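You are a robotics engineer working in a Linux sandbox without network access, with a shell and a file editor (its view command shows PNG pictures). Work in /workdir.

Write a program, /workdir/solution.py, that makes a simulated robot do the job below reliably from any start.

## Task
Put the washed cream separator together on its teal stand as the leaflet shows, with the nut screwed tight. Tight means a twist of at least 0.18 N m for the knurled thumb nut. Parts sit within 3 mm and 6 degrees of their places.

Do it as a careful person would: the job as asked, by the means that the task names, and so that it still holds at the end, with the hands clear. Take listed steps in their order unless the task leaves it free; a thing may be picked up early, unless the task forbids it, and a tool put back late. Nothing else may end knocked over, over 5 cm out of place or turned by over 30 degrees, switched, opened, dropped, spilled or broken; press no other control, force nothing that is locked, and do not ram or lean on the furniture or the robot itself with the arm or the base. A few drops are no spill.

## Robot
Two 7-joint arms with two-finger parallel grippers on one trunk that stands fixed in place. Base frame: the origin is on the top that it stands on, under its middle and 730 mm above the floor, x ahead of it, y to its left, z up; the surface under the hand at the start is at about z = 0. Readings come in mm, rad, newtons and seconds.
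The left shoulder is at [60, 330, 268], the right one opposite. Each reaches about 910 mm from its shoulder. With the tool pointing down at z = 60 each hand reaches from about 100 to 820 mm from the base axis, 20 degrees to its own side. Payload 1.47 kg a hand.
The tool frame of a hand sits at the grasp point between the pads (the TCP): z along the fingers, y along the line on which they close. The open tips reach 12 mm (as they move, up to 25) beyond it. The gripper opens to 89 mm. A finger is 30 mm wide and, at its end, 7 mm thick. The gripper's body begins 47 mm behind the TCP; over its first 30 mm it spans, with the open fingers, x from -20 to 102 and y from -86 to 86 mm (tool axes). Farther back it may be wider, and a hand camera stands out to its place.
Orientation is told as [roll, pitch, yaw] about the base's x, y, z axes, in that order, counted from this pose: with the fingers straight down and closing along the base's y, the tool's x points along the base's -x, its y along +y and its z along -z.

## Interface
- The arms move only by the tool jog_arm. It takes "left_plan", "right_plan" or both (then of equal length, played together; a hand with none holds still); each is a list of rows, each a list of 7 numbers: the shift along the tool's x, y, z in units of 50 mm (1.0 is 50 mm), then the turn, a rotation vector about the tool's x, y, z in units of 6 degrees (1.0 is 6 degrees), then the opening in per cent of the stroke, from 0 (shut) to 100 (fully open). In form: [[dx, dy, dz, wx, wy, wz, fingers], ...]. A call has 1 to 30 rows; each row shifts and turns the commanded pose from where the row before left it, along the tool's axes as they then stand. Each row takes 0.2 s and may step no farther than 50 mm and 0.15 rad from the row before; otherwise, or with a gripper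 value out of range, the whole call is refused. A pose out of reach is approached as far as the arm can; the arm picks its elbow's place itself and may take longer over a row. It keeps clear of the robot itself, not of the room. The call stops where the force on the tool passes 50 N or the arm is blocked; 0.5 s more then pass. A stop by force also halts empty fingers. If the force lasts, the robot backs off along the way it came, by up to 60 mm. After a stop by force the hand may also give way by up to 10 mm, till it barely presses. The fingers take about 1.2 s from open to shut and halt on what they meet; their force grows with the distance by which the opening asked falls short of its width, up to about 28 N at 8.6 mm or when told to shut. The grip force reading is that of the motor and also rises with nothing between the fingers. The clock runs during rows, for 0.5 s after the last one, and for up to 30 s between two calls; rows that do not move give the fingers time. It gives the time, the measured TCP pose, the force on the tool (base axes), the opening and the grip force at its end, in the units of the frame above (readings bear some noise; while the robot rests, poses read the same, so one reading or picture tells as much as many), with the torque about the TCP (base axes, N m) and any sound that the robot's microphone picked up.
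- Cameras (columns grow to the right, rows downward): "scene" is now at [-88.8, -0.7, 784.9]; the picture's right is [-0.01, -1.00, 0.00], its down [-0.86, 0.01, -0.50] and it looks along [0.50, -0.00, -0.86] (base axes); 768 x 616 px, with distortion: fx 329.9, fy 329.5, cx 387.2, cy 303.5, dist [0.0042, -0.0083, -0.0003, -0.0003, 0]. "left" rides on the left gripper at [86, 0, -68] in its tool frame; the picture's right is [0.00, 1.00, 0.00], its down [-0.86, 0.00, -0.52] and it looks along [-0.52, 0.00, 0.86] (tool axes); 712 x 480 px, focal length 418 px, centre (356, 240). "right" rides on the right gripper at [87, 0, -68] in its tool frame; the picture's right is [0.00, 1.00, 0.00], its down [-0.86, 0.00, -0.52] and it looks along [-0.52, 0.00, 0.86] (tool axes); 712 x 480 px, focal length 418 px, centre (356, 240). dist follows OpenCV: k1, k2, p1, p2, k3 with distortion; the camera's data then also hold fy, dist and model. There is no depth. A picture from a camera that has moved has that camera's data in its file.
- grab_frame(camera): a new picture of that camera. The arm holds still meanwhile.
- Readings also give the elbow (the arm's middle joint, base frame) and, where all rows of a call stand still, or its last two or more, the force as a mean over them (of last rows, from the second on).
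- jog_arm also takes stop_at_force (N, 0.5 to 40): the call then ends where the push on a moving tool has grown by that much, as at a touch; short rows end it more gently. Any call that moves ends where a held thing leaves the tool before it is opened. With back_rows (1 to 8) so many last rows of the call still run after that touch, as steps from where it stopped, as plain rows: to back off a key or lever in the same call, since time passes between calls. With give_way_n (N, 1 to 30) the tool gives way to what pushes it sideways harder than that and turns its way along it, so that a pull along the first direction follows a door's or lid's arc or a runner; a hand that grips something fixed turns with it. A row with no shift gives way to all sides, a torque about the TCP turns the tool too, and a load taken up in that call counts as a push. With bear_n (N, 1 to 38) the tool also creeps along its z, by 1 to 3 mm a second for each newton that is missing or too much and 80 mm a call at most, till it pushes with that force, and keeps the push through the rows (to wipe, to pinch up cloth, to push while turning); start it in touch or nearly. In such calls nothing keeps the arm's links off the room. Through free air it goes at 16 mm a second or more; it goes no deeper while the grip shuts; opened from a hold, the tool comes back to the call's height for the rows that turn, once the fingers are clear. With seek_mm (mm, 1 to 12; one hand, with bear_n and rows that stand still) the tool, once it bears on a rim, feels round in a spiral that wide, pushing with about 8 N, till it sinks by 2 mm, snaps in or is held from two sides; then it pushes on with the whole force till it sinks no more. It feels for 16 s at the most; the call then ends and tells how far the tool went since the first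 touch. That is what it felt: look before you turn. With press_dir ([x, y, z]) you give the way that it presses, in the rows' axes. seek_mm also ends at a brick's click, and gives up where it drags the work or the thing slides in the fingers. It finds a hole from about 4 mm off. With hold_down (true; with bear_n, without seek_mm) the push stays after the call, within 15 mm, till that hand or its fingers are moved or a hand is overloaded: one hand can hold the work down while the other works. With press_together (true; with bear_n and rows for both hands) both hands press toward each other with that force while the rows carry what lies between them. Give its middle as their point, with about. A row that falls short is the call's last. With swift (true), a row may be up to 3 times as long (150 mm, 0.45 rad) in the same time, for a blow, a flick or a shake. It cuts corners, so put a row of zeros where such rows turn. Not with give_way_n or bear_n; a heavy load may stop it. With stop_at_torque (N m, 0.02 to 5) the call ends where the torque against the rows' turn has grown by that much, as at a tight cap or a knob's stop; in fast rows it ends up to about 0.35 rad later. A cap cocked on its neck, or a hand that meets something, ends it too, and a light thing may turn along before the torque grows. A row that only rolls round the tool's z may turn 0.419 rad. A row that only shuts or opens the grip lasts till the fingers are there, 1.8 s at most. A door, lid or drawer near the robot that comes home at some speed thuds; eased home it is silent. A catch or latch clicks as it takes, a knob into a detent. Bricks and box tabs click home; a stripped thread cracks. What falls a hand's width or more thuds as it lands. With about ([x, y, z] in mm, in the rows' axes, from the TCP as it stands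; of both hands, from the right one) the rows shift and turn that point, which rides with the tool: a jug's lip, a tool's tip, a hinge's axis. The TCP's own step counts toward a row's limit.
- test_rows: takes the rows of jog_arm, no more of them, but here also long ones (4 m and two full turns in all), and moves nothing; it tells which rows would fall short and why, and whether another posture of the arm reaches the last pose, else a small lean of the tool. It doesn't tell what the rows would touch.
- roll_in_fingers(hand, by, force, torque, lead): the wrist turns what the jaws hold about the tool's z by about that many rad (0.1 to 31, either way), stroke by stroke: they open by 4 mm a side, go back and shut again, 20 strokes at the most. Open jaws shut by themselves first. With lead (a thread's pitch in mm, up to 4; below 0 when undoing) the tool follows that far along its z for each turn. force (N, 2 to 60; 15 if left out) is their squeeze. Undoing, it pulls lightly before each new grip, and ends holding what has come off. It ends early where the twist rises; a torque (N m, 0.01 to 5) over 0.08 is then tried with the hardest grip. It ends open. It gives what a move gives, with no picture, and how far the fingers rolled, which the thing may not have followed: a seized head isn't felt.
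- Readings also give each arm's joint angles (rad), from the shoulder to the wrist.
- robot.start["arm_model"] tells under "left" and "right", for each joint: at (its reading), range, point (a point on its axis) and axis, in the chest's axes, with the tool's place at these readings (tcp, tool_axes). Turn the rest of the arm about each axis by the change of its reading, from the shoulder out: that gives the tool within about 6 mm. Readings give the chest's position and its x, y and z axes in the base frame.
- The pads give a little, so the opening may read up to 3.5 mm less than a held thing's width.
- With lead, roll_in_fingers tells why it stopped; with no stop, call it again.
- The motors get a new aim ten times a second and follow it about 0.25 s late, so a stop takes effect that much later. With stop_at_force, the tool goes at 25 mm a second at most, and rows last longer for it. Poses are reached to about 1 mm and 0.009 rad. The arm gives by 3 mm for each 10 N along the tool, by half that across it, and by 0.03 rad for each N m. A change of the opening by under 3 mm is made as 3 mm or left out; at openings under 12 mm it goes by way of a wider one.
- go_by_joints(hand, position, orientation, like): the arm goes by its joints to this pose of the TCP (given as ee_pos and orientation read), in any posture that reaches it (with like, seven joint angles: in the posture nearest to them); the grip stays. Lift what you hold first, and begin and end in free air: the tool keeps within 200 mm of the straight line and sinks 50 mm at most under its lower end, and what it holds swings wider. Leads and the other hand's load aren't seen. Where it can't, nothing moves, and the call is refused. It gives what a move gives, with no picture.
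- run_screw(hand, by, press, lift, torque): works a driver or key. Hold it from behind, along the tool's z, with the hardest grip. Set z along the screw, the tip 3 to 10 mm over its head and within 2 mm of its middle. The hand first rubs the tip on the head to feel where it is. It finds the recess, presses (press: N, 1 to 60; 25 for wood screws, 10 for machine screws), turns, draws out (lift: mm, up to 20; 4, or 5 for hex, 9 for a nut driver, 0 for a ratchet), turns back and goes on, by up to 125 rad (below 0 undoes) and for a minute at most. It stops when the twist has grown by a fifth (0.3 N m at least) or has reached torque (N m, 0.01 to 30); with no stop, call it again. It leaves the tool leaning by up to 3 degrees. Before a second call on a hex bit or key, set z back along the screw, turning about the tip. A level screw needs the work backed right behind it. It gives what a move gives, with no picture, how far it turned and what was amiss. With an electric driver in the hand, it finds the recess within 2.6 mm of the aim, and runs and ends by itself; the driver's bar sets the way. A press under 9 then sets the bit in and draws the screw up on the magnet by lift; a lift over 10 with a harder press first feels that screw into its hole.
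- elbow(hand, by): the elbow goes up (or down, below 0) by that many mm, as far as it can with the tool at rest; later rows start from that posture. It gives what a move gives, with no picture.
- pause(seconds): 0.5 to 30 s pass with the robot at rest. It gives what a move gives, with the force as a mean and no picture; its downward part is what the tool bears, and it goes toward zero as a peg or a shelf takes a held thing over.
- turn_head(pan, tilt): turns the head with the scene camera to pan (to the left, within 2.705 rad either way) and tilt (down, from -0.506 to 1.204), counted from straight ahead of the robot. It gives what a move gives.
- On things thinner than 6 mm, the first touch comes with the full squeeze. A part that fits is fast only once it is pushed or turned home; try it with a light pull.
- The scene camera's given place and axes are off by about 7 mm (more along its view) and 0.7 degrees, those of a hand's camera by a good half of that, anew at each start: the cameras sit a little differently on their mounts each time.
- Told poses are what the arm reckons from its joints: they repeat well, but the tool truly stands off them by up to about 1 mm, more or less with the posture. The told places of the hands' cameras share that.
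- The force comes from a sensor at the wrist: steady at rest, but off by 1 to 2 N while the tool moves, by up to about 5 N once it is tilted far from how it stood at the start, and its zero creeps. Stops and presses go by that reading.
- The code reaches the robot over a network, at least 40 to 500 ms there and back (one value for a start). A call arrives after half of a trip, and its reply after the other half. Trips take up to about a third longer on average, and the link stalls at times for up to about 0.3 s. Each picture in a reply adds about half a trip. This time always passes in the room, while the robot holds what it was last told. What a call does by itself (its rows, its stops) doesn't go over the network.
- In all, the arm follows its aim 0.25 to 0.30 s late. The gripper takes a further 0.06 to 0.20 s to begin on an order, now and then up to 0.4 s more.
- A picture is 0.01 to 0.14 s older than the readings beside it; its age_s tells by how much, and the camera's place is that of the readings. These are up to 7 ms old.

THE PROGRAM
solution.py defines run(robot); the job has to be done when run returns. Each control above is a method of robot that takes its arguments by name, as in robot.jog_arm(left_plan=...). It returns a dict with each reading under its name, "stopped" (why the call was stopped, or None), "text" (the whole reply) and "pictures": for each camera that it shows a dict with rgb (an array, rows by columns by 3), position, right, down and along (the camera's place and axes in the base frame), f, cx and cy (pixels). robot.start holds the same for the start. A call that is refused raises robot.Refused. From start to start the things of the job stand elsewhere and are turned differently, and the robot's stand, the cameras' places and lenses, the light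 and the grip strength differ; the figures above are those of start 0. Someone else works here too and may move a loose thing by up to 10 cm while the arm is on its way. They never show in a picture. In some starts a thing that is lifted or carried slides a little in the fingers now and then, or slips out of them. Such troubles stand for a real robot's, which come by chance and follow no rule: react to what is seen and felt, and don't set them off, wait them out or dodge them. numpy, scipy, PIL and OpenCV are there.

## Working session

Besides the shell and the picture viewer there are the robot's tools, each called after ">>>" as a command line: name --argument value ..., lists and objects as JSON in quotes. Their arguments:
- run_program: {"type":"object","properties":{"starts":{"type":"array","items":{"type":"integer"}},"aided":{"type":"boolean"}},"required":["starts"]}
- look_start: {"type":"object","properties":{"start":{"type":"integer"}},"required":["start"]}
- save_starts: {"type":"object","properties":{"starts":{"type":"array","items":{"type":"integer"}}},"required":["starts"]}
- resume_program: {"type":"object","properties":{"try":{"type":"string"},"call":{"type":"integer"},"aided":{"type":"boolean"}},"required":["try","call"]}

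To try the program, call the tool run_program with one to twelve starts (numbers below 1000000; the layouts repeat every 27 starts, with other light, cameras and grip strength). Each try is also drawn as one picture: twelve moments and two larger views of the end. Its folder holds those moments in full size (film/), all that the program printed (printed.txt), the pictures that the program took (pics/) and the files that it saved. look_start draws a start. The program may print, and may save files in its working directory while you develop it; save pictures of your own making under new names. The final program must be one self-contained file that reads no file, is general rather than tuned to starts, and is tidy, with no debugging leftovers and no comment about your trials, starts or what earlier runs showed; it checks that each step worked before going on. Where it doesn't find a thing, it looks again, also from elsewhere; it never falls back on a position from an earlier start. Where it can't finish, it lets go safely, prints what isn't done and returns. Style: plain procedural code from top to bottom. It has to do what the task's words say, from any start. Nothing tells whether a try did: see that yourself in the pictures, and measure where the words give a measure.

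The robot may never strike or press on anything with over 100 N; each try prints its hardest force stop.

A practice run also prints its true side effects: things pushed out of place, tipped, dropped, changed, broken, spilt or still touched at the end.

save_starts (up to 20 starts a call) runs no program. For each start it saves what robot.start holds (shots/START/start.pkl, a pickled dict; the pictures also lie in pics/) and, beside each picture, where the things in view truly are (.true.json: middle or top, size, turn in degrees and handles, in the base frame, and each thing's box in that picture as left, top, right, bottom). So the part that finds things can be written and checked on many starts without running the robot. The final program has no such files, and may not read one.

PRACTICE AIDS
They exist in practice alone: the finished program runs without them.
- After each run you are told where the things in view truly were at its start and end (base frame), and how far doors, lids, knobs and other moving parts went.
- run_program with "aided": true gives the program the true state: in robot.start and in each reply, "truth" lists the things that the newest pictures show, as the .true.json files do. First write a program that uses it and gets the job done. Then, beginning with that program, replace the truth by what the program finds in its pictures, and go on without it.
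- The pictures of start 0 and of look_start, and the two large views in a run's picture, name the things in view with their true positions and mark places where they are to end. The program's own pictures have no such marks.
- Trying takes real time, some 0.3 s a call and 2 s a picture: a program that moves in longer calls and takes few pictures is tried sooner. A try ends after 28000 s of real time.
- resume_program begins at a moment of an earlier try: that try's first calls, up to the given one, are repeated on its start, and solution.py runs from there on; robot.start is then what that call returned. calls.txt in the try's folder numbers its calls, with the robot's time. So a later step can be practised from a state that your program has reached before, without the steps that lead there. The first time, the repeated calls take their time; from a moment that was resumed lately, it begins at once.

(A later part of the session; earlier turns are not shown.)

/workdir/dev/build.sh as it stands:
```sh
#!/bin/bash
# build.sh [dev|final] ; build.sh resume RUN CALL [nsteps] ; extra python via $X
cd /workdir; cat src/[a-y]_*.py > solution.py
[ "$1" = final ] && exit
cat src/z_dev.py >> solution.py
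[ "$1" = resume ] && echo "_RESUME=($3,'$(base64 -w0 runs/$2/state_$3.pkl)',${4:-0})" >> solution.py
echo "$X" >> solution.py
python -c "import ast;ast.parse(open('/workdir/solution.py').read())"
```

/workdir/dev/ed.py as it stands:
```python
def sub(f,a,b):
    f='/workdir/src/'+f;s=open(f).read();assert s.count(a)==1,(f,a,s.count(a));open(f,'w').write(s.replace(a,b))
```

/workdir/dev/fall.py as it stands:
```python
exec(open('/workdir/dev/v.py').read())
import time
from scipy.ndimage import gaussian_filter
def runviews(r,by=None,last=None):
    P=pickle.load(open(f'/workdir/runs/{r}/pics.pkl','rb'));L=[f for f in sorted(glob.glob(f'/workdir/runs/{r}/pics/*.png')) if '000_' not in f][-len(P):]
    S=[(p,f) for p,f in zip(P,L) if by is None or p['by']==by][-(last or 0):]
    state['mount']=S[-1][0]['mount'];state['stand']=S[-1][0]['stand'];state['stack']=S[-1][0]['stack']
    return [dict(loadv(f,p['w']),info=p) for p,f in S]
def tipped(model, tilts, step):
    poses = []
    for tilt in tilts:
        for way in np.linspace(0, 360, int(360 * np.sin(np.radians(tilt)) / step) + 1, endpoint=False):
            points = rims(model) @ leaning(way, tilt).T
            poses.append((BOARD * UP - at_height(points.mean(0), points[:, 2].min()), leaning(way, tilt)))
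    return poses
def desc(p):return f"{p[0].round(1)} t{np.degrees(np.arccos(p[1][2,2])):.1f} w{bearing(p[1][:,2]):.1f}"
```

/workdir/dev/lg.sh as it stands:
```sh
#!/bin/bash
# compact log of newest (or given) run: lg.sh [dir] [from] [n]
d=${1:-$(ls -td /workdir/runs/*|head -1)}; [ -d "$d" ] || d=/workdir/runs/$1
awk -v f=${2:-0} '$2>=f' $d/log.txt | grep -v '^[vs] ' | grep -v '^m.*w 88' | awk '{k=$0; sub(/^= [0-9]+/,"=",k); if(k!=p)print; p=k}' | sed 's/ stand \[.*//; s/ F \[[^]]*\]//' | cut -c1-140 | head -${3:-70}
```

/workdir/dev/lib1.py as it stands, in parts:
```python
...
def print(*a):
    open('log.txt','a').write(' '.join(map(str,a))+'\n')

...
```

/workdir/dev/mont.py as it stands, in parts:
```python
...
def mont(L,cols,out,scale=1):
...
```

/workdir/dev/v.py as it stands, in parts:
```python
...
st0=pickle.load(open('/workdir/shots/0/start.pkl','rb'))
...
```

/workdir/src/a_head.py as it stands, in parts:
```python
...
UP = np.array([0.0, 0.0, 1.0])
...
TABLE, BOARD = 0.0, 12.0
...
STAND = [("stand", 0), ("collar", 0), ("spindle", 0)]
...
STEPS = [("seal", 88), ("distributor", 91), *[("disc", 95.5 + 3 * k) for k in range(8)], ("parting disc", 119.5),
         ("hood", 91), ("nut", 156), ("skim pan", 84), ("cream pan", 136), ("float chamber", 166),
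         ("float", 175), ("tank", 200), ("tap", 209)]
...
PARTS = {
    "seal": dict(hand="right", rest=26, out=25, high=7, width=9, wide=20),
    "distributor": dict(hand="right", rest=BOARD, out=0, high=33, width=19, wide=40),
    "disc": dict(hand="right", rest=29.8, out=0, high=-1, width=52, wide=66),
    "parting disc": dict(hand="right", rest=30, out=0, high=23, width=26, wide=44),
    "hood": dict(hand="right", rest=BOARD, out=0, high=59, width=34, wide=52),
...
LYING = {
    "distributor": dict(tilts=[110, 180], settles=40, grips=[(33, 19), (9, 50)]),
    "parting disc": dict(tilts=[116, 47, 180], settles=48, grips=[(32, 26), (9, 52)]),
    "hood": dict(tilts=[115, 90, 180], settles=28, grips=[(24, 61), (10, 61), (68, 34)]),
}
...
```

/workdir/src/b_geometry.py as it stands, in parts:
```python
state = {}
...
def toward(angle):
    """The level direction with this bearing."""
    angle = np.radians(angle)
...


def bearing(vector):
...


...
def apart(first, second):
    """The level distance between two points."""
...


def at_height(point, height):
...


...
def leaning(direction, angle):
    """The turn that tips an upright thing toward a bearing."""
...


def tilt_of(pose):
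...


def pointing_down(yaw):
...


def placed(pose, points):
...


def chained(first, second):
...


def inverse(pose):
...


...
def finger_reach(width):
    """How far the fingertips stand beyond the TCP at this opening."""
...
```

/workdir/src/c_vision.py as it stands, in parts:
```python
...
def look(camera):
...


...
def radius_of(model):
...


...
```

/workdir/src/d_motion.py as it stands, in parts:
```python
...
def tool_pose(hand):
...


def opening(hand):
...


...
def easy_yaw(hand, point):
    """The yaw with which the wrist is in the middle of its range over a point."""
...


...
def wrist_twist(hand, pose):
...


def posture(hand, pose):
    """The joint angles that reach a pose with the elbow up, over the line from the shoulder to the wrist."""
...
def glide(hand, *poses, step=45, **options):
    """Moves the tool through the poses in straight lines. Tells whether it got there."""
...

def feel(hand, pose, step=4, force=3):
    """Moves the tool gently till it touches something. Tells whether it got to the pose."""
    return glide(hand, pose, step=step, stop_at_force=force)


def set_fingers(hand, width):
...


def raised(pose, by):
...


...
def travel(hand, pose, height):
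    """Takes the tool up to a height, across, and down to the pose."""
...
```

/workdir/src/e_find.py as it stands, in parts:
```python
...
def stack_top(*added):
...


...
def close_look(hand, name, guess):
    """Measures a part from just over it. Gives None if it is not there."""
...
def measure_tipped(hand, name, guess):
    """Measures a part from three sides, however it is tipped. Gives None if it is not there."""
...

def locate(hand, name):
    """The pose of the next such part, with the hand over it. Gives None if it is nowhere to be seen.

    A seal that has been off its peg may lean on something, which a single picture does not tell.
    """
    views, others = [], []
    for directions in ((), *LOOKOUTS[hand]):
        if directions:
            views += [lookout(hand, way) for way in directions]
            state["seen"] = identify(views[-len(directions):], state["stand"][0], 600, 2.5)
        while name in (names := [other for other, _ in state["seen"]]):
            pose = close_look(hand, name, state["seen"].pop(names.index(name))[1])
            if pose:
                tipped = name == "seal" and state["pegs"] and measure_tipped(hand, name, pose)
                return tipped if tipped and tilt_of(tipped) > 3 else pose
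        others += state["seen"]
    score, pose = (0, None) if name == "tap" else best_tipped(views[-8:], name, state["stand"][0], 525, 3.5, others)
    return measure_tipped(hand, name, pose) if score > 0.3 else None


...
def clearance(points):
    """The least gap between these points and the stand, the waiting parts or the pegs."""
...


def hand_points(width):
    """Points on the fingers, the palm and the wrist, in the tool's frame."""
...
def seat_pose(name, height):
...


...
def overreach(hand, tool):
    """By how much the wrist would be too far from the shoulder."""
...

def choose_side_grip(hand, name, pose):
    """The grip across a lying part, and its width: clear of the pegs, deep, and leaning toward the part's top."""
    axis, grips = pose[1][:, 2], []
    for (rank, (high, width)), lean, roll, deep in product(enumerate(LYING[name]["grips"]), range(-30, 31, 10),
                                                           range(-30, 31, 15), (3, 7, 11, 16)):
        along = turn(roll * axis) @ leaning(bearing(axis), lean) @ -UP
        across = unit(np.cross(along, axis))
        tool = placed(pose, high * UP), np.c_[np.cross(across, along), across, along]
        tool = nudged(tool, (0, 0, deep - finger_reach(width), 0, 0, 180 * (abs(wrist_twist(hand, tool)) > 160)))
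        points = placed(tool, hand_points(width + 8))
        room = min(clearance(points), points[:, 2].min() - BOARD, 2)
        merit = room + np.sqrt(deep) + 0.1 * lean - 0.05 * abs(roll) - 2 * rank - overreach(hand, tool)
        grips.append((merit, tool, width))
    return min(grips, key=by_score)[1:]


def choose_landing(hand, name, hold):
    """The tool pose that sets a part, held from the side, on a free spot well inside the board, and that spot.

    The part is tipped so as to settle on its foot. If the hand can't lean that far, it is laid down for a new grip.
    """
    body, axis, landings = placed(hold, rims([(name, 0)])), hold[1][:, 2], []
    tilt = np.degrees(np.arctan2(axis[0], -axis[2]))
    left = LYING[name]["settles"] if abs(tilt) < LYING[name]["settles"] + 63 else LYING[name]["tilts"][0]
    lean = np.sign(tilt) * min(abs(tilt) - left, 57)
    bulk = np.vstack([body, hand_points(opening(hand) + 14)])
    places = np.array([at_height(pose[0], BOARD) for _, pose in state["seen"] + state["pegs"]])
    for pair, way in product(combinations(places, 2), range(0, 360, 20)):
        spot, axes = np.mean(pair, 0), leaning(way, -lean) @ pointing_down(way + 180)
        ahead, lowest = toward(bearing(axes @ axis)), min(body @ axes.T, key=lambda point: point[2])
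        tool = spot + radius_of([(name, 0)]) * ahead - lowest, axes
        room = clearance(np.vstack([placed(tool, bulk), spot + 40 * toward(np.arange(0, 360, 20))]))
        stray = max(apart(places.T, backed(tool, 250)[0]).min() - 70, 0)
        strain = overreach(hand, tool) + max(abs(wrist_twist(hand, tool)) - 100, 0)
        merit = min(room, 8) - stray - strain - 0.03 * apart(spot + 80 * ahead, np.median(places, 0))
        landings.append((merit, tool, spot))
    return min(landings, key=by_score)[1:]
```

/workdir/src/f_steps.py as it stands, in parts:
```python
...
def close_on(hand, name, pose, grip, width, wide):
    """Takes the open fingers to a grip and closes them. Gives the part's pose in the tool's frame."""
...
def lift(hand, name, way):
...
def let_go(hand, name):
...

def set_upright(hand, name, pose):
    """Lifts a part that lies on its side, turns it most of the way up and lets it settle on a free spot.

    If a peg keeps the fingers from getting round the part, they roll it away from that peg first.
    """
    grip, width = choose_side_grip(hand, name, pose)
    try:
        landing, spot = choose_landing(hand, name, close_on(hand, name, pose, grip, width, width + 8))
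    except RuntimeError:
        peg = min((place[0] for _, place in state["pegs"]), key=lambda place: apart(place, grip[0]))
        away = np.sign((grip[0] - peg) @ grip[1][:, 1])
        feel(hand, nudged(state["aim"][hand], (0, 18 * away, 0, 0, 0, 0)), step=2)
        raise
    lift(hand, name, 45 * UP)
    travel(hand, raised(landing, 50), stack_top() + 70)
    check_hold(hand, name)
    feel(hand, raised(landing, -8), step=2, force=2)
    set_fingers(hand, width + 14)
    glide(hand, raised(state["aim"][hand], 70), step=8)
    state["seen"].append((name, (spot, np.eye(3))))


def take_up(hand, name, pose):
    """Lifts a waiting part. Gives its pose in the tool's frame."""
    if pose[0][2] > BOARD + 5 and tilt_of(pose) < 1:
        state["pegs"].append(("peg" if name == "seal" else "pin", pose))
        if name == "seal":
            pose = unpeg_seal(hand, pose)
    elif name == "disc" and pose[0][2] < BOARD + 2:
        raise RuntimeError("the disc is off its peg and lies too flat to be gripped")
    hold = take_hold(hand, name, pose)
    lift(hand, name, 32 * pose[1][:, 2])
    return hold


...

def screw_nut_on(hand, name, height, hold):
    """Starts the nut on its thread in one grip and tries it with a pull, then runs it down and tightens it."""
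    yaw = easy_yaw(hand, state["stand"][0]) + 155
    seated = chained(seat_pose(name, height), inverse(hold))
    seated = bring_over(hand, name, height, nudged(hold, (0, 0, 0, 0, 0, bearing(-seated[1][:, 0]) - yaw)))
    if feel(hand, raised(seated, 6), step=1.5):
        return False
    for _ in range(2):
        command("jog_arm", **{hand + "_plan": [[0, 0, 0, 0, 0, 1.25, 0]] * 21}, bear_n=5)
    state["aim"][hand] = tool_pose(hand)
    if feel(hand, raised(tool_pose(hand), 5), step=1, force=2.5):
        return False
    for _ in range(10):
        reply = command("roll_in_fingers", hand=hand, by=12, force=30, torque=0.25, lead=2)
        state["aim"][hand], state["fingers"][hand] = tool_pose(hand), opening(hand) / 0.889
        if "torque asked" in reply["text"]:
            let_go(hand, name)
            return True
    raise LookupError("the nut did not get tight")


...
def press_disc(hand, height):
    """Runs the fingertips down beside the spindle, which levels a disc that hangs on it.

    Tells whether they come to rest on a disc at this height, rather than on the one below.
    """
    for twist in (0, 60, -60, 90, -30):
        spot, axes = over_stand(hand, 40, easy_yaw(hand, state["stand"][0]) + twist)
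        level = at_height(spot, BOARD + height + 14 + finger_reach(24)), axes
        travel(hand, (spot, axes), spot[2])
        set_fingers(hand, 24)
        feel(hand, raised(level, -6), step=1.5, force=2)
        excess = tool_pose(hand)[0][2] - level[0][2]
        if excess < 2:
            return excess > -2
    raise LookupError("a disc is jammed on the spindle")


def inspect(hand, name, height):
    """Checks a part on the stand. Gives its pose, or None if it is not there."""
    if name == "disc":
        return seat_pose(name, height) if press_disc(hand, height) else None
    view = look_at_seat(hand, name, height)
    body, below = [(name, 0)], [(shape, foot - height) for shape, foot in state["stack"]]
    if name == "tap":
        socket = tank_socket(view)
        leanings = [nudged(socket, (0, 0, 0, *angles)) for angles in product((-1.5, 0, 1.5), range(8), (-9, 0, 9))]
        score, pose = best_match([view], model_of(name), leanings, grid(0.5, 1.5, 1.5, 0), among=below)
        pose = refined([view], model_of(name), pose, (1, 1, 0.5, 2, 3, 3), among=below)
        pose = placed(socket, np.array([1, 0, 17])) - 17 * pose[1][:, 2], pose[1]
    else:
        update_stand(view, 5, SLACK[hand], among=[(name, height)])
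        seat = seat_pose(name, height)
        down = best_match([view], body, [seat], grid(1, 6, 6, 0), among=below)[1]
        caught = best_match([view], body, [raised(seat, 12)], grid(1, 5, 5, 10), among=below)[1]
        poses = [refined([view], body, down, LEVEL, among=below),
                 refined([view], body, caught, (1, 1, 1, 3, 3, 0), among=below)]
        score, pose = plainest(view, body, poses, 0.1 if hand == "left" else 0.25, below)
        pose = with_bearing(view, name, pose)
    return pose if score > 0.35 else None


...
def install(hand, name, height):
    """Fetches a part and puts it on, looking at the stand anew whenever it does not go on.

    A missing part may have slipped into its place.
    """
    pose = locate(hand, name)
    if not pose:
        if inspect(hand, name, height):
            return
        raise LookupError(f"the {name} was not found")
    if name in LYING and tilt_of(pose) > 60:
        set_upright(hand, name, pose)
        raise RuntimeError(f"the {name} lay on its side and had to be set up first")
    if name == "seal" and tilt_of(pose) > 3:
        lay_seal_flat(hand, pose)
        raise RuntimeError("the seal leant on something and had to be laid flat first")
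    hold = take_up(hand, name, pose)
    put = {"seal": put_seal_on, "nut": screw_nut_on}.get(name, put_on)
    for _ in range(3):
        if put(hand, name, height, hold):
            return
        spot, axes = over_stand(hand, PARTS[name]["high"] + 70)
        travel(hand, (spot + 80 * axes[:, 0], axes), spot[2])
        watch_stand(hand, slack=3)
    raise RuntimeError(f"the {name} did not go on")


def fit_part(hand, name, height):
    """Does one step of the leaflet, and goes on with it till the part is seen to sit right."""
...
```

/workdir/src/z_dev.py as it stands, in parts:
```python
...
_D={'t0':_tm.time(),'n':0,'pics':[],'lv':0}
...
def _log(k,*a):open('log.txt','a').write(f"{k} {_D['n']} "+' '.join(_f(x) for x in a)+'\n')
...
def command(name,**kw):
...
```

View /workdir/dev/a.png

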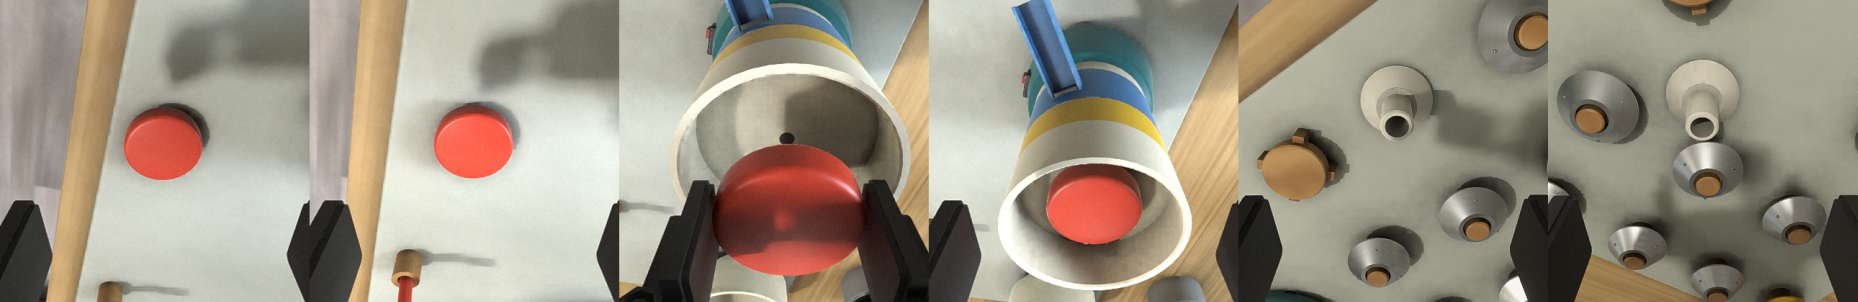

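```bash
cd /workdir && grep -h "^# \|close_look" runs/060_start109/log.txt | tail -5 | cut -c1-70; ls runs/060_start109/*.pkl | tr '\n' ' ' | sed 's#runs/060_start109/##g'; cat > dev/t.py <<'E'
exec(open('/workdir/dev/fall.py').read())
state['arms']=st0['arm_model'];state['readings']=st0
print(np.round(st0['arm_model']['left']['range'],2).tolist())
_ls=least_squares
def least_squares(*a,**k):
    global C
    r=_ls(*a,**k);C=np.linalg.norm(r.fun[:6]);return r
for p,lean in (((400,240,90),60),((400,240,90),-52),((400,240,30),30),((400,240,30),-38),((250,100,30),-30),((250,100,30),38),((250,300,30),-30)):
    o=[]
    for way in range(0,360,30):
        t=np.array(p,float),leaning(way,-lean)@pointing_down(way+180)
        posture('left',t);o.append(f'{way}:{C:.0f}/{wrist_twist("left",t):.0f}')
    print(p,lean,'camz',round(t[1][2,0],2),*o)
E
python dev/t.py
```

```text
# 443 tank 200 clock 965.90 wall 2387 cpu 103
* 446 close_look <138.3 172.9 12.0 t0.0 y0.0>
# 464 tap 209 clock 998.60 wall 2447 cpu 104
* 467 close_look <353.7 247.7 12.0 t3.7 y-134.6>
# 499 END left 0 clock 1066.00 wall 2615 cpu 105
pics.pkl state_105.pkl state_125.pkl state_145.pkl state_165.pkl state_185.pkl state_20.pkl state_205.pkl state_225.pkl state_245.pkl state_266.pkl state_287.pkl state_332.pkl state_376.pkl state_397.pkl state_422.pkl state_443.pkl state_464.pkl state_64.pkl state_85.pkl [[-3.05, 3.05], [-2.02, 2.06], [-3.05, 3.05], [-0.05, 3.16], [-3.05, 3.05], [-1.66, 3.11], [-3.05, 3.05]]
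(400, 240, 90) 60 camz 0.87 0:0/15 30:0/45 60:0/75 90:0/105 120:0/135 150:0/165 180:0/-165 210:0/-135 240:0/-105 270:0/-75 300:0/-45 330:0/-15
(400, 240, 90) -52 camz -0.79 0:0/15 30:0/45 60:0/75 90:0/105 120:0/135 150:0/165 180:0/-165 210:0/-135 240:0/-105 270:0/-75 300:0/-45 330:0/-15
(400, 240, 30) 30 camz 0.5 0:0/15 30:0/45 60:0/75 90:0/105 120:0/135 150:0/165 180:0/-165 210:0/-135 240:0/-105 270:0/-75 300:0/-45 330:0/-15
(400, 240, 30) -38 camz -0.62 0:0/15 30:0/45 60:0/75 90:0/105 120:0/135 150:0/165 180:0/-165 210:0/-135 240:0/-105 270:0/-75 300:0/-45 330:0/-15
(250, 100, 30) -30 camz -0.5 0:0/50 30:0/80 60:0/110 90:0/140 120:0/170 150:0/-160 180:0/-130 210:0/-100 240:0/-70 270:0/-40 300:0/-10 330:0/20
(250, 100, 30) 38 camz 0.62 0:0/50 30:0/80 60:0/110 90:0/140 120:0/170 150:0/-160 180:0/-130 210:0/-100 240:0/-70 270:0/-40 300:0/-10 330:0/20
(250, 300, 30) -30 camz -0.5 0:0/9 30:0/39 60:0/69 90:0/99 120:23/129 150:0/159 180:5/-171 210:0/-141 240:0/-111 270:0/-81 300:0/-51 330:0/-21
```

```bash
cd /workdir && cat > dev/x_flat.py <<'E'
def _tr(p):
    T=sorted([t for t in command('grab_frame',camera='right').get('truth',[]) if 'cone' in t['name']],key=lambda t:apart(t['centre'],p))
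    return T and (T[0]['centre'],T[0]['tilt'])
def assemble():
    hand='right';state['stack']=list(STAND)+STEPS[:4];state['steps']=STEPS[4:];state['fingers']['right']=100
    state['seen']=[s for s in state['seen'] if apart(s[1][0],(765,-173))>20 and apart(s[1][0],(555,-261))>20]
    pose=close_look(hand,'disc',(np.array([555,-261,29.8]),np.eye(3)))
    hold=take_up(hand,'disc',pose)
    spot=np.array([561,-192,BOARD]);t=chained((spot,np.eye(3)),inverse(hold))
    glide(hand,raised(t,50),raised(t,10));let_go(hand,'disc')
    for pitch,d,extra in _TRY:
        p=close_look(hand,'disc',(spot,np.eye(3)));spot=p[0]
        yaw=easy_yaw(hand,spot);axes=leaning(yaw,pitch)@pointing_down(yaw)
        set_fingers(hand,0);state['fingers'][hand]=0
        corner=np.array([-15,0,finger_reach(0)])
        tool=spot+(13.3-d)*UP+d*(1/np.tan(np.radians(pitch))-np.tan(np.radians(pitch)))/2*toward(yaw)-axes@corner,axes
        travel(hand,raised(tool,30),150)
        ok=feel(hand,tool,step=1.5,force=2);z=tool_pose(hand)[0][2]-tool[0][2]
        if not ok:glide(hand,raised(state['aim'][hand],1))
        o=[]
        for w in extra:
            state['fingers'][hand]=w/.889;glide(hand,state['aim'][hand]);o.append((opening(hand),state['readings']['right_grasp_force'],state['readings']['right_ft_force'][2]))
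        look(hand)
        glide(hand,raised(state['aim'][hand],20),step=3)
        print(pitch,d,ok,round(z,1),o,opening(hand),_tr(spot))
        glide(hand,raised(state['aim'][hand],-14),step=3);set_fingers(hand,0);glide(hand,raised(state['aim'][hand],40),step=6)
E
X="$(cat dev/x_flat.py)
_TRY=[(45,3,(7,)),(45,4,(6,)),(45,8,(5,))]" dev/build.sh resume 064_start5005 105
```

```text
(no output)
```

>>> resume_program --try "064_start5005" --call 127 --aided true

```text
start 5005: the program ran to its end; ended at 350 s after 62 calls; force stops 0; side effects: none; picture: runs/069_start5005/film.png
truly, at the start (base frame, mm): separator stand middle [428.0, -51.0, 96.0], turned 135.0 degrees; rubber bowl seal middle [640.0, -50.0, 28.0], turned 135.0 degrees; milk distributor middle [702.0, -112.0, 35.0], turned 135.0 degrees; cone disc middle [765.0, -173.0, 36.0], turned 135.0 degrees; cone disc middle [828.0, -235.0, 36.0], turned 135.0 degrees; cone disc middle [566.0, -125.0, 36.0], turned 135.0 degrees; cone disc middle [629.0, -186.0, 36.0], turned 135.0 degrees; cone disc middle [691.0, -248.0, 36.0], turned 135.0 degrees; cone disc middle [492.0, -199.0, 36.0], turned 135.0 degrees; cone disc middle [555.0, -261.0, 36.0], turned 135.0 degrees; cone disc middle [618.0, -323.0, 36.0], turned 135.0 degrees; brass parting disc middle [680.0, -385.0, 44.0], turned 135.0 degrees; bowl hood middle [754.0, -310.0, 45.0], turned 135.0 degrees; skim milk pan middle [257.0, 39.0, 41.0], turned -45.0 degrees; cream pan middle [372.0, 137.0, 30.0], turned -25.0 degrees; float chamber middle [255.0, 329.0, 32.0], turned 135.0 degrees
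truly, at the end (base frame, mm): separator stand middle [428.0, -51.0, 96.0], turned 135.0 degrees; rubber bowl seal middle [428.0, -51.0, 102.0], turned 143.0 degrees; milk distributor middle [428.0, -51.0, 126.0], turned 134.0 degrees; cone disc middle [429.0, -51.0, 118.0], turned 138.0 degrees; cone disc middle [828.0, -235.0, 36.0], turned 135.0 degrees; cone disc middle [428.0, -51.0, 115.0], turned 135.0 degrees; cone disc middle [629.0, -186.0, 36.0], turned 135.0 degrees; cone disc middle [691.0, -248.0, 36.0], turned 135.0 degrees; cone disc middle [492.0, -199.0, 36.0], turned 135.0 degrees; cone disc middle [559.0, -192.0, 19.0], turned 137.0 degrees; cone disc middle [618.0, -323.0, 36.0], turned 135.0 degrees; brass parting disc middle [680.0, -385.0, 44.0], turned 135.0 degrees; bowl hood middle [754.0, -310.0, 45.0], turned 135.0 degrees; skim milk pan middle [257.0, 39.0, 41.0], turned -45.0 degrees; cream pan middle [372.0, 137.0, 30.0], turned -25.0 degrees; float chamber middle [255.0, 329.0, 32.0], turned 135.0 degrees
45 3 True 0.9 [(7.2, 0.1, 1.1)] 7.2 ([560.0, -192.0, 38.0], 0)
45 4 True -1.4 [(4.4, 0.0, 0.7)] 4.4 ([560.0, -191.0, 39.0], 0)
45 8 True 0.8 [(0.0, 0.6, 3.0)] 4.0 ([559.0, -192.0, 19.0], 0)
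```

```bash
cd /workdir; cat > dev/e.py <<'E'
from ed import sub
sub('a_head.py','''    "parting disc": dict(tilts''','''    "disc": dict(tilts=[180], settles=90, grips=[(0, 52)]),
    "parting disc": dict(tilts''')
sub('e_find.py','''def choose_side_grip(''','''def choose_hook(hand, point):
    """The tool pose that puts a corner of the shut fingertips at a point, with the hand leaning to a free side."""
    def merit(tool):
        room = min(clearance(placed(tool, hand_points(0))), 8)
        return room - overreach(hand, tool) - 0.03 * abs(wrist_twist(hand, tool))

    slants = [leaning(way, 45) @ pointing_down(way) for way in range(0, 360, 10)]
    return max(((point - axes @ (-15, 0, finger_reach(0)), axes) for axes in slants), key=merit)


def choose_side_grip(''')
sub('f_steps.py','''    elif name == "disc" and pose[0][2] < BOARD + 2:
        raise RuntimeError("the disc is off its peg and lies too flat to be gripped")
''','')
sub('f_steps.py','''    If a peg keeps the fingers from getting round the part, they roll it away from that peg first.
''','''    If a peg keeps the fingers from getting round the part, they roll it away from that peg first.
    A disc comes down on its edge and is walked over that, turning between the pads.
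''')
sub('f_steps.py','''    set_fingers(hand, width + 14)
''','''    if name == "disc":
        (edge, axes), ahead = state["aim"][hand], toward(bearing(landing[1] @ hold[1][:, 2]))
        glide(hand, *[(edge + 26 * ((np.cos(arc) - 1) * UP - np.sin(arc) * ahead), axes) for arc in (0.2, 0.4, 0.6)],
              step=2)
    set_fingers(hand, width + 14)
''')
sub('f_steps.py','''        landing, spot = choose_landing(hand, name, close_on(hand, name, pose, grip, width, width + 8))
''','''        hold = close_on(hand, name, pose, grip, width, width + 8)
''')
sub('f_steps.py','''    lift(hand, name, 45 * UP)
''','''    landing, spot = choose_landing(hand, name, hold)
    lift(hand, name, 45 * UP)
''')
sub('f_steps.py','''def screw_nut_on(''','''def hook_disc_on(hand, pose):
    """Lifts a disc that lies flat by spreading the fingertips in its hole, and sheds it over the spindle."""
    grip = choose_hook(hand, placed(pose, 9.8 * UP))
    shed = choose_hook(hand, at_height(state["stand"][0], stack_top() + 2))
    travel(hand, raised(grip, 50), stack_top() + 45)
    set_fingers(hand, 0.5)
    feel(hand, grip, step=2, force=2)
    set_fingers(hand, 8)
    glide(hand, raised(grip, 50), step=5)
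    travel(hand, raised(shed, 30), shed[0][2] + 30)
    feel(hand, shed, step=3)
    set_fingers(hand, 0.5)


def screw_nut_on(''')
sub('f_steps.py','''    hold = take_up(hand, name, pose)
''','''    if name == "disc" and pose[0][2] < BOARD + 4:
        hook_disc_on(hand, pose)
        return
    hold = take_up(hand, name, pose)
''')
sub('f_steps.py','if excess < 2:','if excess < 4.5:')
E
python dev/e.py; cat > dev/x_disc.py <<'E'
_assemble=assemble;_bring=bring_over;_drops=set()
def bring_over(hand,name,height,hold):
    if height not in _drops:
        _drops.add(height)
        rng=np.random.default_rng(int(height)+_SEED)
        seated=chained(seat_pose(name,height),inverse(hold));top=stack_top()+25+seated[0][2]-BOARD-height
        here=state['aim'][hand];d=apart(seated[0],here[0]);f=rng.uniform(35,max(d-110,40))/d
        glide(hand,(at_height(here[0],120),here[1]))
        glide(hand,(at_height(here[0]+f*(seated[0]-here[0]),_H),leaning(rng.uniform(0,360),rng.uniform(*_TILT))@here[1]))
        set_fingers(hand,opening(hand)+20)
        _log('!','DROP',name,f)
        raise RuntimeError(f'dropped {name} call {_D["n"]}')
    return _bring(hand,name,height,hold)
_loc=locate
def locate(hand,name):
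    p=_loc(hand,name)
    if not p or tilt_of(p)>5 or p[0][2]<29:print('  ',_D['n'],name,p and (p[0].round(),round(tilt_of(p))))
    return p
def assemble():
    state['stack']=list(STAND)+STEPS[:4];state['steps']=STEPS[4:];state['fingers']['right']=100
    state['pegs']+=[('pin',s[1]) for s in state['seen'] if apart(s[1][0],(765,-173))<20]
    state['seen']=[s for s in state['seen'] if apart(s[1][0],(765,-173))>20]
    while state['steps'][0][0]=='disc':
        fit_part('right',*state['steps'][0]);state['stack'].append(state['steps'].pop(0))
E
X="$(cat dev/x_disc.py)
_SEED=0;_H=200;_TILT=(10,45)" dev/build.sh resume 064_start5005 105; python dev/names.py | grep -v shadows
```

```text
undefined run {'_YAW'}
unused local bring_over {'top'}
unused {'_assemble'}
long [1367, 1371, 1383, 1384, 1388, 1391, 1392, 1395, 1402, 1408, 1414, 1431, 1435, 1439, 1441, 1450]
```

>>> resume_program --try "064_start5005" --call 127 --aided true

```text
start 5005: the program ran to its end; ended at 1530 s after 422 calls; force stops 0; side effects: sp disc8 is still touched; picture: runs/070_start5005/film.png
truly, at the start (base frame, mm): separator stand middle [428.0, -51.0, 96.0], turned 135.0 degrees; rubber bowl seal middle [640.0, -50.0, 28.0], turned 135.0 degrees; milk distributor middle [702.0, -112.0, 35.0], turned 135.0 degrees; cone disc middle [765.0, -173.0, 36.0], turned 135.0 degrees; cone disc middle [828.0, -235.0, 36.0], turned 135.0 degrees; cone disc middle [566.0, -125.0, 36.0], turned 135.0 degrees; cone disc middle [629.0, -186.0, 36.0], turned 135.0 degrees; cone disc middle [691.0, -248.0, 36.0], turned 135.0 degrees; cone disc middle [492.0, -199.0, 36.0], turned 135.0 degrees; cone disc middle [555.0, -261.0, 36.0], turned 135.0 degrees; cone disc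 middle [618.0, -323.0, 36.0], turned 135.0 degrees; brass parting disc middle [680.0, -385.0, 44.0], turned 135.0 degrees; bowl hood middle [754.0, -310.0, 45.0], turned 135.0 degrees; skim milk pan middle [257.0, 39.0, 41.0], turned -45.0 degrees; cream pan middle [372.0, 137.0, 30.0], turned -25.0 degrees; float chamber middle [255.0, 329.0, 32.0], turned 135.0 degrees
truly, at the end (base frame, mm): separator stand middle [428.0, -51.0, 96.0], turned 135.0 degrees; rubber bowl seal middle [428.0, -51.0, 102.0], turned 143.0 degrees; milk distributor middle [428.0, -51.0, 126.0], turned 134.0 degrees; cone disc middle [429.0, -51.0, 118.0], turned 139.0 degrees; cone disc middle [429.0, -51.0, 127.0], turned 138.0 degrees; cone disc middle [428.0, -51.0, 115.0], turned 135.0 degrees; cone disc middle [499.0, -135.0, 19.0], turned 48.0 degrees; cone disc middle [428.0, -51.0, 121.0], turned 134.0 degrees; cone disc middle [498.0, -135.0, 22.0], turned -88.0 degrees; cone disc middle [428.0, -51.0, 124.0], turned 141.0 degrees; cone disc middle [428.0, -51.0, 130.0], turned 159.0 degrees; brass parting disc middle [680.0, -385.0, 44.0], turned 135.0 degrees; bowl hood middle [754.0, -310.0, 45.0], turned 135.0 degrees; skim milk pan middle [257.0, 39.0, 41.0], turned -45.0 degrees; cream pan middle [372.0, 137.0, 30.0], turned -25.0 degrees; float chamber middle [255.0, 329.0, 32.0], turned 135.0 degrees
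Trying again: dropped disc call 123.
Trying again: dropped disc call 160.
Trying again: dropped disc call 197.
   232 disc (array([ 554., -198.,   12.]), 0)
   295 disc (array([ 476., -137.,   22.]), 21)
Trying again: dropped disc call 308.
   349 disc (array([ 476., -137.,   32.]), 171)
Trying again: the fingers met something on the way to the disc.
   395 disc (array([ 477., -138.,   31.]), 171)
Trying again: the disc is not in the fingers.
   416 disc (array([ 502., -138.,   12.]), 0)
   443 disc (array([ 503., -138.,   12.]), 0)
   484 disc (array([ 502., -139.,   12.]), 0)
   511 disc (array([ 502., -138.,   12.]), 0)
the disc could not be made to sit right
```

```bash
cd /workdir; grep -h "^# \|press_disc\|DROP\|measure_tipped\|close_look\|left the" runs/070_start5005/log.txt | cut -c1-70; dev/lg.sh 070_start5005 232 18 | grep -v '^f '
```

```text
# 105 disc 101.50 clock 238.60 wall 0 cpu 0
* 115 close_look <629.2 -186.3 29.8 t0.0 y0.0>
! 123 DROP disc 0.52
* 129 close_look <691.6 -248.4 29.8 t0.0 y0.0>
p 147 press_disc True 0.08
# 147 disc 104.50 clock 348.80 wall 147 cpu 35
* 152 close_look <492.1 -199.3 29.8 t0.0 y0.0>
! 160 DROP disc 0.30
* 166 close_look <555.8 -261.3 29.8 t0.0 y0.0>
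p 184 press_disc True 0.58
# 184 disc 107.50 clock 420.40 wall 238 cpu 36
* 189 close_look <618.3 -322.8 29.8 t0.0 y0.0>
! 197 DROP disc 0.47
* 203 close_look <828.6 -235.7 29.8 t0.0 y0.0>
p 221 press_disc True 0.38
# 221 disc 110.50 clock 496.70 wall 333 cpu 38
* 232 close_look <554.2 -198.3 12.0 t0.0 y0.0>
p 248 press_disc True 0.48
# 248 disc 113.50 clock 587.20 wall 455 cpu 71
* 253 close_look None
* 273 close_look None
* 283 close_look None
x 295 measure_tipped <475.8 -136.6 21.8 t21.1 y-0.1>
! 308 DROP disc 0.39
* 331 close_look None
x 349 measure_tipped <476.4 -137.2 31.5 t9.1 y-1.0>
* 377 close_look None
x 395 measure_tipped <477.1 -137.8 31.3 t8.9 y-0.4>
* 416 close_look <502.3 -138.3 12.0 t0.0 y0.0>
p 432 press_disc False -2.32
* 443 close_look <502.7 -137.9 12.0 t0.0 y0.0>
p 459 press_disc False -2.42
* 470 close_look None
* 484 close_look <501.6 -138.8 12.0 t0.0 y0.0>
p 500 press_disc False -2.52
* 511 close_look <502.4 -137.9 12.0 t0.0 y0.0>
p 527 press_disc False -2.62
# 527 END left 11 clock 1529.70 wall 1990 cpu 747
= 232 disc [554, -198, 19] z[12, 26] t0 y131
* 232 close_look <554.2 -198.3 12.0 t0.0 y0.0>
m 236 jog_ <547.2 -199.4 98.9 t45.0 y-170.1> w 0.00 22.40
m 237 jog_ <547.8 -199.7 49.8 t45.0 y-170.1> w 0.00 22.30
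m 238 jog_ <547.8 -199.8 49.9 t45.1 y-170.1> w 7.20 0.10
m 239 jog_ <547.4 -199.8 100.0 t45.1 y-170.1> w 7.20 0.00
m 240 jog_ <547.8 -199.7 238.4 t45.0 y-170.1> w 7.20 0.10
m 241 go_b <422.6 -55.3 238.6 t45.2 y-140.1> w 7.20 0.10
m 242 jog_ <422.7 -55.2 208.5 t45.2 y-140.1> w 7.20 0.10
m 243 jog_ <422.8 -55.2 208.7 t45.2 y-140.1> w 0.00 20.20
m 244 jog_ <423.1 -55.3 219.5 t45.2 y-140.1> w 0.00 19.80
m 245 go_b <428.6 -51.3 219.1 t0.2 y-143.0> w 0.00 19.70
m 246 jog_ <428.5 -51.1 219.0 t0.2 y-143.0> w 24.00 0.10
m 247 jog_ <428.3 -51.6 173.5 t0.2 y-143.0> w 24.00 0.00
t 248 jog_ <428.2 -51.3 161.9 t0.2 y-143.0> w 24.00 0.40 stopped in row 10 (right hand): TOUCH
p 248 press_disc True 0.48
* 248 inspect <0.0 0.0 0.0 t0.0 y0.0> None
x 248 sits_right True
```

```bash
cd /workdir && python -c "
exec(open('dev/fall.py').read())
V=[v for v in runviews('070_start5005') if v['info']['by'] in('close_look','measure_tipped')];print([v['info']['n'] for v in V])
L=[v for v in V if v['info']['n'] in(232,295,349,395,416,443)]+[V[1],V[3]]
mont([v['raw'][40:340,170:550,::-1] for v in L],4,'dev/a.png',1)"
```

```text
[115, 129, 152, 166, 189, 203, 232, 253, 273, 283, 287, 291, 295, 331, 341, 345, 349, 377, 387, 391, 395, 416, 443, 470, 484, 511]
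```

View /workdir/dev/a.png

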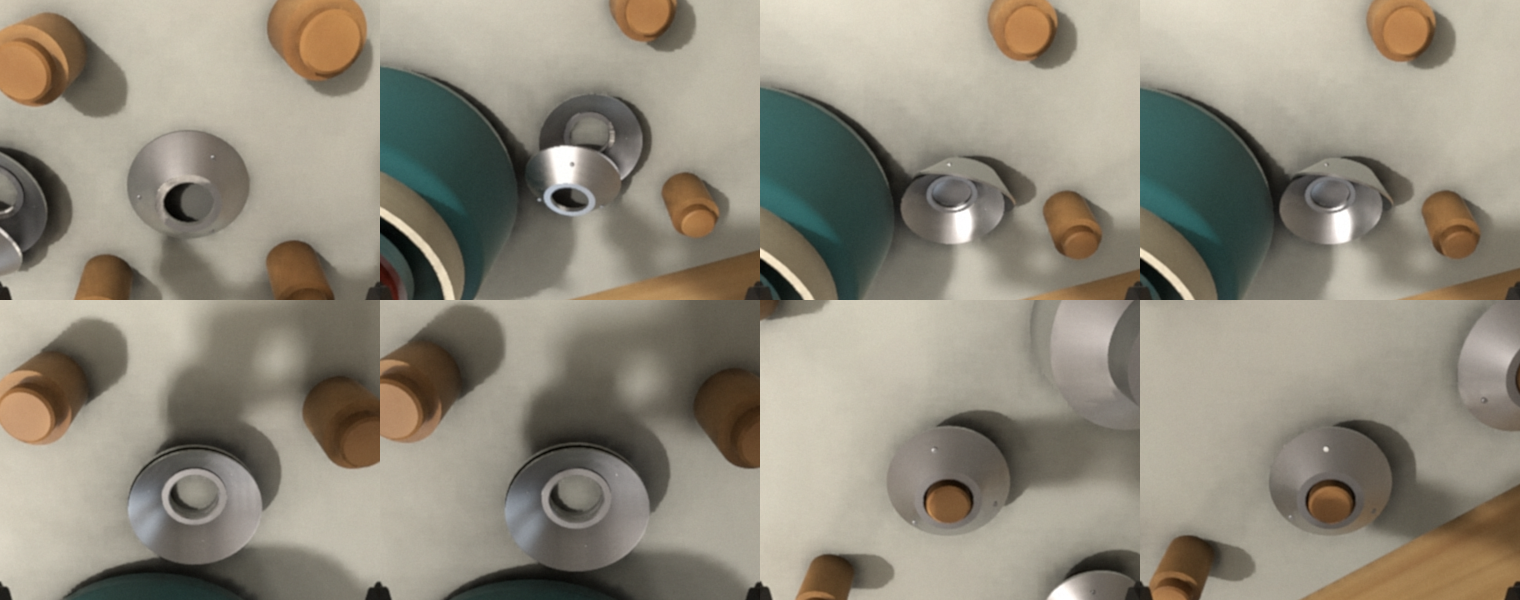

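```bash
cd /workdir && grep "^# " runs/060_start120/log.txt | tail -2; n=$(grep "^# .* disc" runs/060_start120/log.txt | tail -1 | cut -d' ' -f2); dev/build.sh resume 060_start120 $n 2
```

```text
# 236 disc 116.50 clock 392.10 wall 749 cpu 50
# 275 END left 10 clock 526.10 wall 974 cpu 164
```

>>> resume_program --try "060_start120" --call 236 --aided true

```text
start 120: the program ran to its end; ended at 661 s after 128 calls; force stops 0; side effects: sp disc6 is still touched; picture: runs/071_start120/film.png
truly, at the start (base frame, mm): separator stand middle [452.0, -91.0, 96.0], turned 135.0 degrees; rubber bowl seal middle [664.0, -93.0, 28.0], turned 135.0 degrees; milk distributor middle [726.0, -155.0, 35.0], turned 135.0 degrees; cone disc middle [787.0, -218.0, 36.0], turned 135.0 degrees; cone disc middle [849.0, -281.0, 36.0], turned 135.0 degrees; cone disc middle [589.0, -166.0, 36.0], turned 135.0 degrees; cone disc middle [651.0, -229.0, 36.0], turned 135.0 degrees; cone disc middle [713.0, -292.0, 36.0], turned 135.0 degrees; cone disc middle [514.0, -240.0, 36.0], turned 135.0 degrees; cone disc middle [576.0, -303.0, 36.0], turned 135.0 degrees; cone disc middle [638.0, -365.0, 36.0], turned 135.0 degrees; brass parting disc middle [700.0, -428.0, 44.0], turned 135.0 degrees; bowl hood middle [774.0, -354.0, 45.0], turned 135.0 degrees; skim milk pan middle [283.0, 2.0, 41.0], turned -45.0 degrees; cream pan middle [399.0, 98.0, 30.0], turned -25.0 degrees; float chamber middle [285.0, 292.0, 32.0], turned 135.0 degrees
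truly, at the end (base frame, mm): separator stand middle [452.0, -91.0, 96.0], turned 135.0 degrees; rubber bowl seal middle [452.0, -91.0, 102.0], turned -171.0 degrees; milk distributor middle [451.0, -91.0, 126.0], turned 135.0 degrees; cone disc middle [452.0, -91.0, 117.0], turned 139.0 degrees; cone disc middle [452.0, -91.0, 120.0], turned 138.0 degrees; cone disc middle [452.0, -90.0, 115.0], turned 135.0 degrees; cone disc middle [452.0, -91.0, 132.0], turned 136.0 degrees; cone disc middle [451.0, -91.0, 123.0], turned 134.0 degrees; cone disc middle [451.0, -90.0, 146.0], turned 34.0 degrees; cone disc middle [451.0, -90.0, 129.0], turned 135.0 degrees; cone disc middle [452.0, -91.0, 126.0], turned 134.0 degrees; brass parting disc middle [700.0, -428.0, 44.0], turned 135.0 degrees; bowl hood middle [774.0, -354.0, 45.0], turned 135.0 degrees; skim milk pan middle [283.0, 2.0, 41.0], turned -45.0 degrees; cream pan middle [399.0, 98.0, 30.0], turned -25.0 degrees; float chamber middle [285.0, 292.0, 32.0], turned 135.0 degrees
Trying again: the disc lay on its side and had to be set up first.
a disc is jammed on the spindle
```

```bash
cd /workdir && dev/lg.sh 071_start120 236 400 | grep -v '^f ' | head -50
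```

```text
# 236 disc 116.50 clock 392.20 wall 418 cpu 1
= 239 disc [452, -91, 132] z[125, 139] t0 y136
= 246 disc [522, -176, 19] z[12, 26] t180 y-66
* 246 close_look None
= 249 disc [452, -91, 132] z[125, 139] t0 y136
= 260 disc [522, -176, 19] z[12, 26] t180 y-66
* 260 close_look None
= 263 disc [452, -91, 132] z[125, 139] t0 y136
= 270 disc [522, -176, 19] z[12, 26] t180 y-66
* 270 close_look None
= 274 disc [522, -176, 19] z[12, 26] t180 y-66
= 278 disc [452, -91, 132] z[125, 139] t0 y136
x 282 measure_tipped <520.8 -175.4 26.2 t0.4 y-0.0>
x 282 choose_side_grip [<522.6 -176.1 37.4 t9.9 y160.5> 52]
m 283 jog_ <545.3 -164.5 141.9 t0.2 y-161.2> w 60.00 0.10
m 284 jog_ <532.8 -179.1 96.3 t10.1 y160.6> w 60.00 0.10
m 285 jog_ <522.8 -175.5 39.8 t10.1 y160.6> w 60.00 0.00
t 286 jog_ <523.2 -175.8 35.5 t10.1 y160.6> w 60.00 0.00 stopped in row 7 (right hand): TOUCH
m 287 jog_ <523.2 -175.8 36.3 t10.1 y160.6> w 60.00 0.00
m 288 jog_ <523.5 -175.6 37.0 t10.1 y160.7> w 51.20 25.80
x 288 choose_landing [<610.3 -262.1 36.1 t9.7 y-140.0> [582.34, -234.27, 12.0]]
m 289 jog_ <523.2 -175.5 81.2 t10.1 y160.7> w 51.20 26.30
m 290 jog_ <523.0 -175.9 248.6 t10.1 y160.6> w 51.20 26.00
m 291 go_b <610.8 -261.8 249.1 t9.6 y-140.0> w 51.20 25.10
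m 292 jog_ <610.6 -261.8 86.2 t9.7 y-140.2> w 51.20 25.70
t 293 jog_ <609.8 -262.2 37.0 t9.7 y-140.2> w 51.20 25.40 stopped in row 28 (right hand): TOUCH
m 294 jog_ <602.6 -251.4 36.7 t9.3 y-140.3> w 51.20 25.70
m 295 jog_ <602.4 -251.1 36.6 t9.3 y-140.2> w 65.90 0.00
m 296 jog_ <600.5 -250.7 103.1 t9.9 y-140.2> w 65.90 0.10
m 297 jog_ <600.4 -250.7 102.9 t9.9 y-140.2> w 74.90 0.10
m 298 jog_ <600.5 -250.8 128.2 t9.9 y-140.2> w 74.90 0.10
! 298 put_back
m 299 jog_ <601.0 -250.8 225.2 t9.8 y-140.2> w 74.90 0.00
m 300 go_b <582.4 -234.1 224.0 t0.2 y-150.0> w 74.90 0.10
m 301 jog_ <583.2 -234.0 101.9 t0.2 y-149.9> w 74.90 0.10
= 303 disc [656, -316, 19] z[12, 26] t180 y-8
* 303 close_look None
= 306 disc [656, -316, 19] z[12, 26] t180 y-8
= 310 disc [452, -91, 132] z[125, 140] t0 y136
= 313 disc [656, -316, 19] z[12, 26] t180 y-8
* 313 close_look None
= 316 disc [656, -316, 19] z[12, 26] t180 y-8
= 320 disc [452, -91, 132] z[125, 140] t0 y136
= 327 disc [656, -316, 19] z[12, 26] t180 y-8
* 327 close_look None
= 330 disc [656, -316, 19] z[12, 26] t180 y-8
= 334 disc [452, -91, 132] z[125, 140] t0 y136
= 337 disc [656, -316, 19] z[12, 26] t180 y-8
* 337 close_look <654.2 -315.4 0.0 t0.0 y0.0>
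m 341 jog_ <647.1 -314.3 87.0 t45.1 y170.1> w 0.00 18.70
```

```bash
cd /workdir && cat > dev/e.py <<'E'
from ed import sub
sub('a_head.py','tilts=[180], settles=90','tilts=[180], settles=55')
sub('e_find.py','lean = np.sign(tilt) * min(abs(tilt) - left, 57)','lean = 57 if name == "disc" else np.sign(tilt) * min(abs(tilt) - left, 57)')
sub('f_steps.py','''        (edge, axes), ahead = state["aim"][hand], toward(bearing(landing[1] @ hold[1][:, 2]))
        glide(hand, *[(edge + 26 * ((np.cos(arc) - 1) * UP - np.sin(arc) * ahead), axes) for arc in (0.2, 0.4, 0.6)],
              step=2)
''','''        walk_disc_over(hand, chained(tool_pose(hand), hold))
''')
sub('f_steps.py','''    A disc comes down on its edge and is walked over that, turning between the pads.
''','')
sub('f_steps.py','''def set_upright(''','''def walk_disc_over(hand, disc):
    """Swings a held disc about the edge on which it stands, so that it turns over between the pads."""
    (spot, axes), ahead = tool_pose(hand), toward(bearing(disc[1][:, 2]))
    tilts = np.radians(np.linspace(tilt_of(disc), LYING["disc"]["settles"], 7))
    spokes = radius_of([("disc", 0)]) * (np.outer(np.sin(tilts), UP) - np.outer(np.cos(tilts), ahead))
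    feel(hand, *[(spot + spoke - spokes[0] - UP, axes) for spoke in spokes], step=2, force=15)


def set_upright(''')
sub('d_motion.py','''def feel(hand, pose, step=4, force=3):
    """Moves the tool gently till it touches something. Tells whether it got to the pose."""
    return glide(hand, pose, step''','''def feel(hand, *poses, step=4, force=3):
    """Moves the tool gently till it touches something. Tells whether it got through the poses."""
    return glide(hand, *poses, step''')
sub('e_find.py','''            pose = close_look(hand, name, state["seen"].pop(names.index(name))[1])
            if pose:
                tipped = name == "seal" and state["pegs"] and measure_tipped(hand, name, pose)
                return tipped if tipped and tilt_of(tipped) > 3 else pose
''','''            pose = measure(hand, name, state["seen"].pop(names.index(name))[1])
            if pose:
                return pose
''')
sub('e_find.py','''def locate(hand, name):
    """The pose of the next such part, with the hand over it. Gives None if it is nowhere to be seen.

    A seal that has been off its peg may lean on something, which a single picture does not tell.
    """
''','''def measure(hand, name, guess):
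    """The pose of a part near a guess, or None. One that has left its rest may be tipped, though it seems level."""
    pose = close_look(hand, name, guess)
    if pose and (pose[0][2] < PARTS[name]["rest"] - 5 or name == "seal" and state["pegs"]):
        tipped = measure_tipped(hand, name, pose)
        if not tipped or tilt_of(tipped) > 3 or abs(tipped[0][2] - pose[0][2]) > 2:
            return tipped
    return pose


def locate(hand, name):
    """The pose of the next such part, with the hand over it. Gives None if it is nowhere to be seen."""
''')
E
python dev/e.py; dev/build.sh resume 060_start120 236 2;python dev/names.py | grep -v shadows
```

```text
undefined run {'_YAW'}
unused set()
long [1378, 1382, 1394, 1395, 1399, 1402, 1403, 1406, 1413, 1419, 1425, 1442, 1446, 1450, 1452]
```

>>> resume_program --try "060_start120" --call 236 --aided true

```text
start 120: the program ran to its end; ended at 686 s after 146 calls; force stops 0; side effects: none; picture: runs/072_start120/film.png
truly, at the start (base frame, mm): separator stand middle [452.0, -91.0, 96.0], turned 135.0 degrees; rubber bowl seal middle [664.0, -93.0, 28.0], turned 135.0 degrees; milk distributor middle [726.0, -155.0, 35.0], turned 135.0 degrees; cone disc middle [787.0, -218.0, 36.0], turned 135.0 degrees; cone disc middle [849.0, -281.0, 36.0], turned 135.0 degrees; cone disc middle [589.0, -166.0, 36.0], turned 135.0 degrees; cone disc middle [651.0, -229.0, 36.0], turned 135.0 degrees; cone disc middle [713.0, -292.0, 36.0], turned 135.0 degrees; cone disc middle [514.0, -240.0, 36.0], turned 135.0 degrees; cone disc middle [576.0, -303.0, 36.0], turned 135.0 degrees; cone disc middle [638.0, -365.0, 36.0], turned 135.0 degrees; brass parting disc middle [700.0, -428.0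, 44.0], turned 135.0 degrees; bowl hood middle [774.0, -354.0, 45.0], turned 135.0 degrees; skim milk pan middle [283.0, 2.0, 41.0], turned -45.0 degrees; cream pan middle [399.0, 98.0, 30.0], turned -25.0 degrees; float chamber middle [285.0, 292.0, 32.0], turned 135.0 degrees
truly, at the end (base frame, mm): separator stand middle [452.0, -91.0, 96.0], turned 135.0 degrees; rubber bowl seal middle [452.0, -91.0, 102.0], turned -171.0 degrees; milk distributor middle [451.0, -91.0, 126.0], turned 135.0 degrees; cone disc middle [452.0, -90.0, 117.0], turned 139.0 degrees; cone disc middle [452.0, -91.0, 120.0], turned 138.0 degrees; cone disc middle [452.0, -90.0, 114.0], turned 135.0 degrees; cone disc middle [452.0, -91.0, 132.0], turned 136.0 degrees; cone disc middle [451.0, -91.0, 123.0], turned 134.0 degrees; cone disc middle [452.0, -90.0, 135.0], turned 76.0 degrees; cone disc middle [451.0, -90.0, 129.0], turned 135.0 degrees; cone disc middle [452.0, -91.0, 126.0], turned 134.0 degrees; brass parting disc middle [452.0, -90.0, 145.0], turned 134.0 degrees; bowl hood middle [774.0, -354.0, 45.0], turned 135.0 degrees; skim milk pan middle [283.0, 2.0, 41.0], turned -45.0 degrees; cream pan middle [399.0, 98.0, 30.0], turned -25.0 degrees; float chamber middle [285.0, 292.0, 32.0], turned 135.0 degrees
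Trying again: the disc lay on its side and had to be set up first.
```

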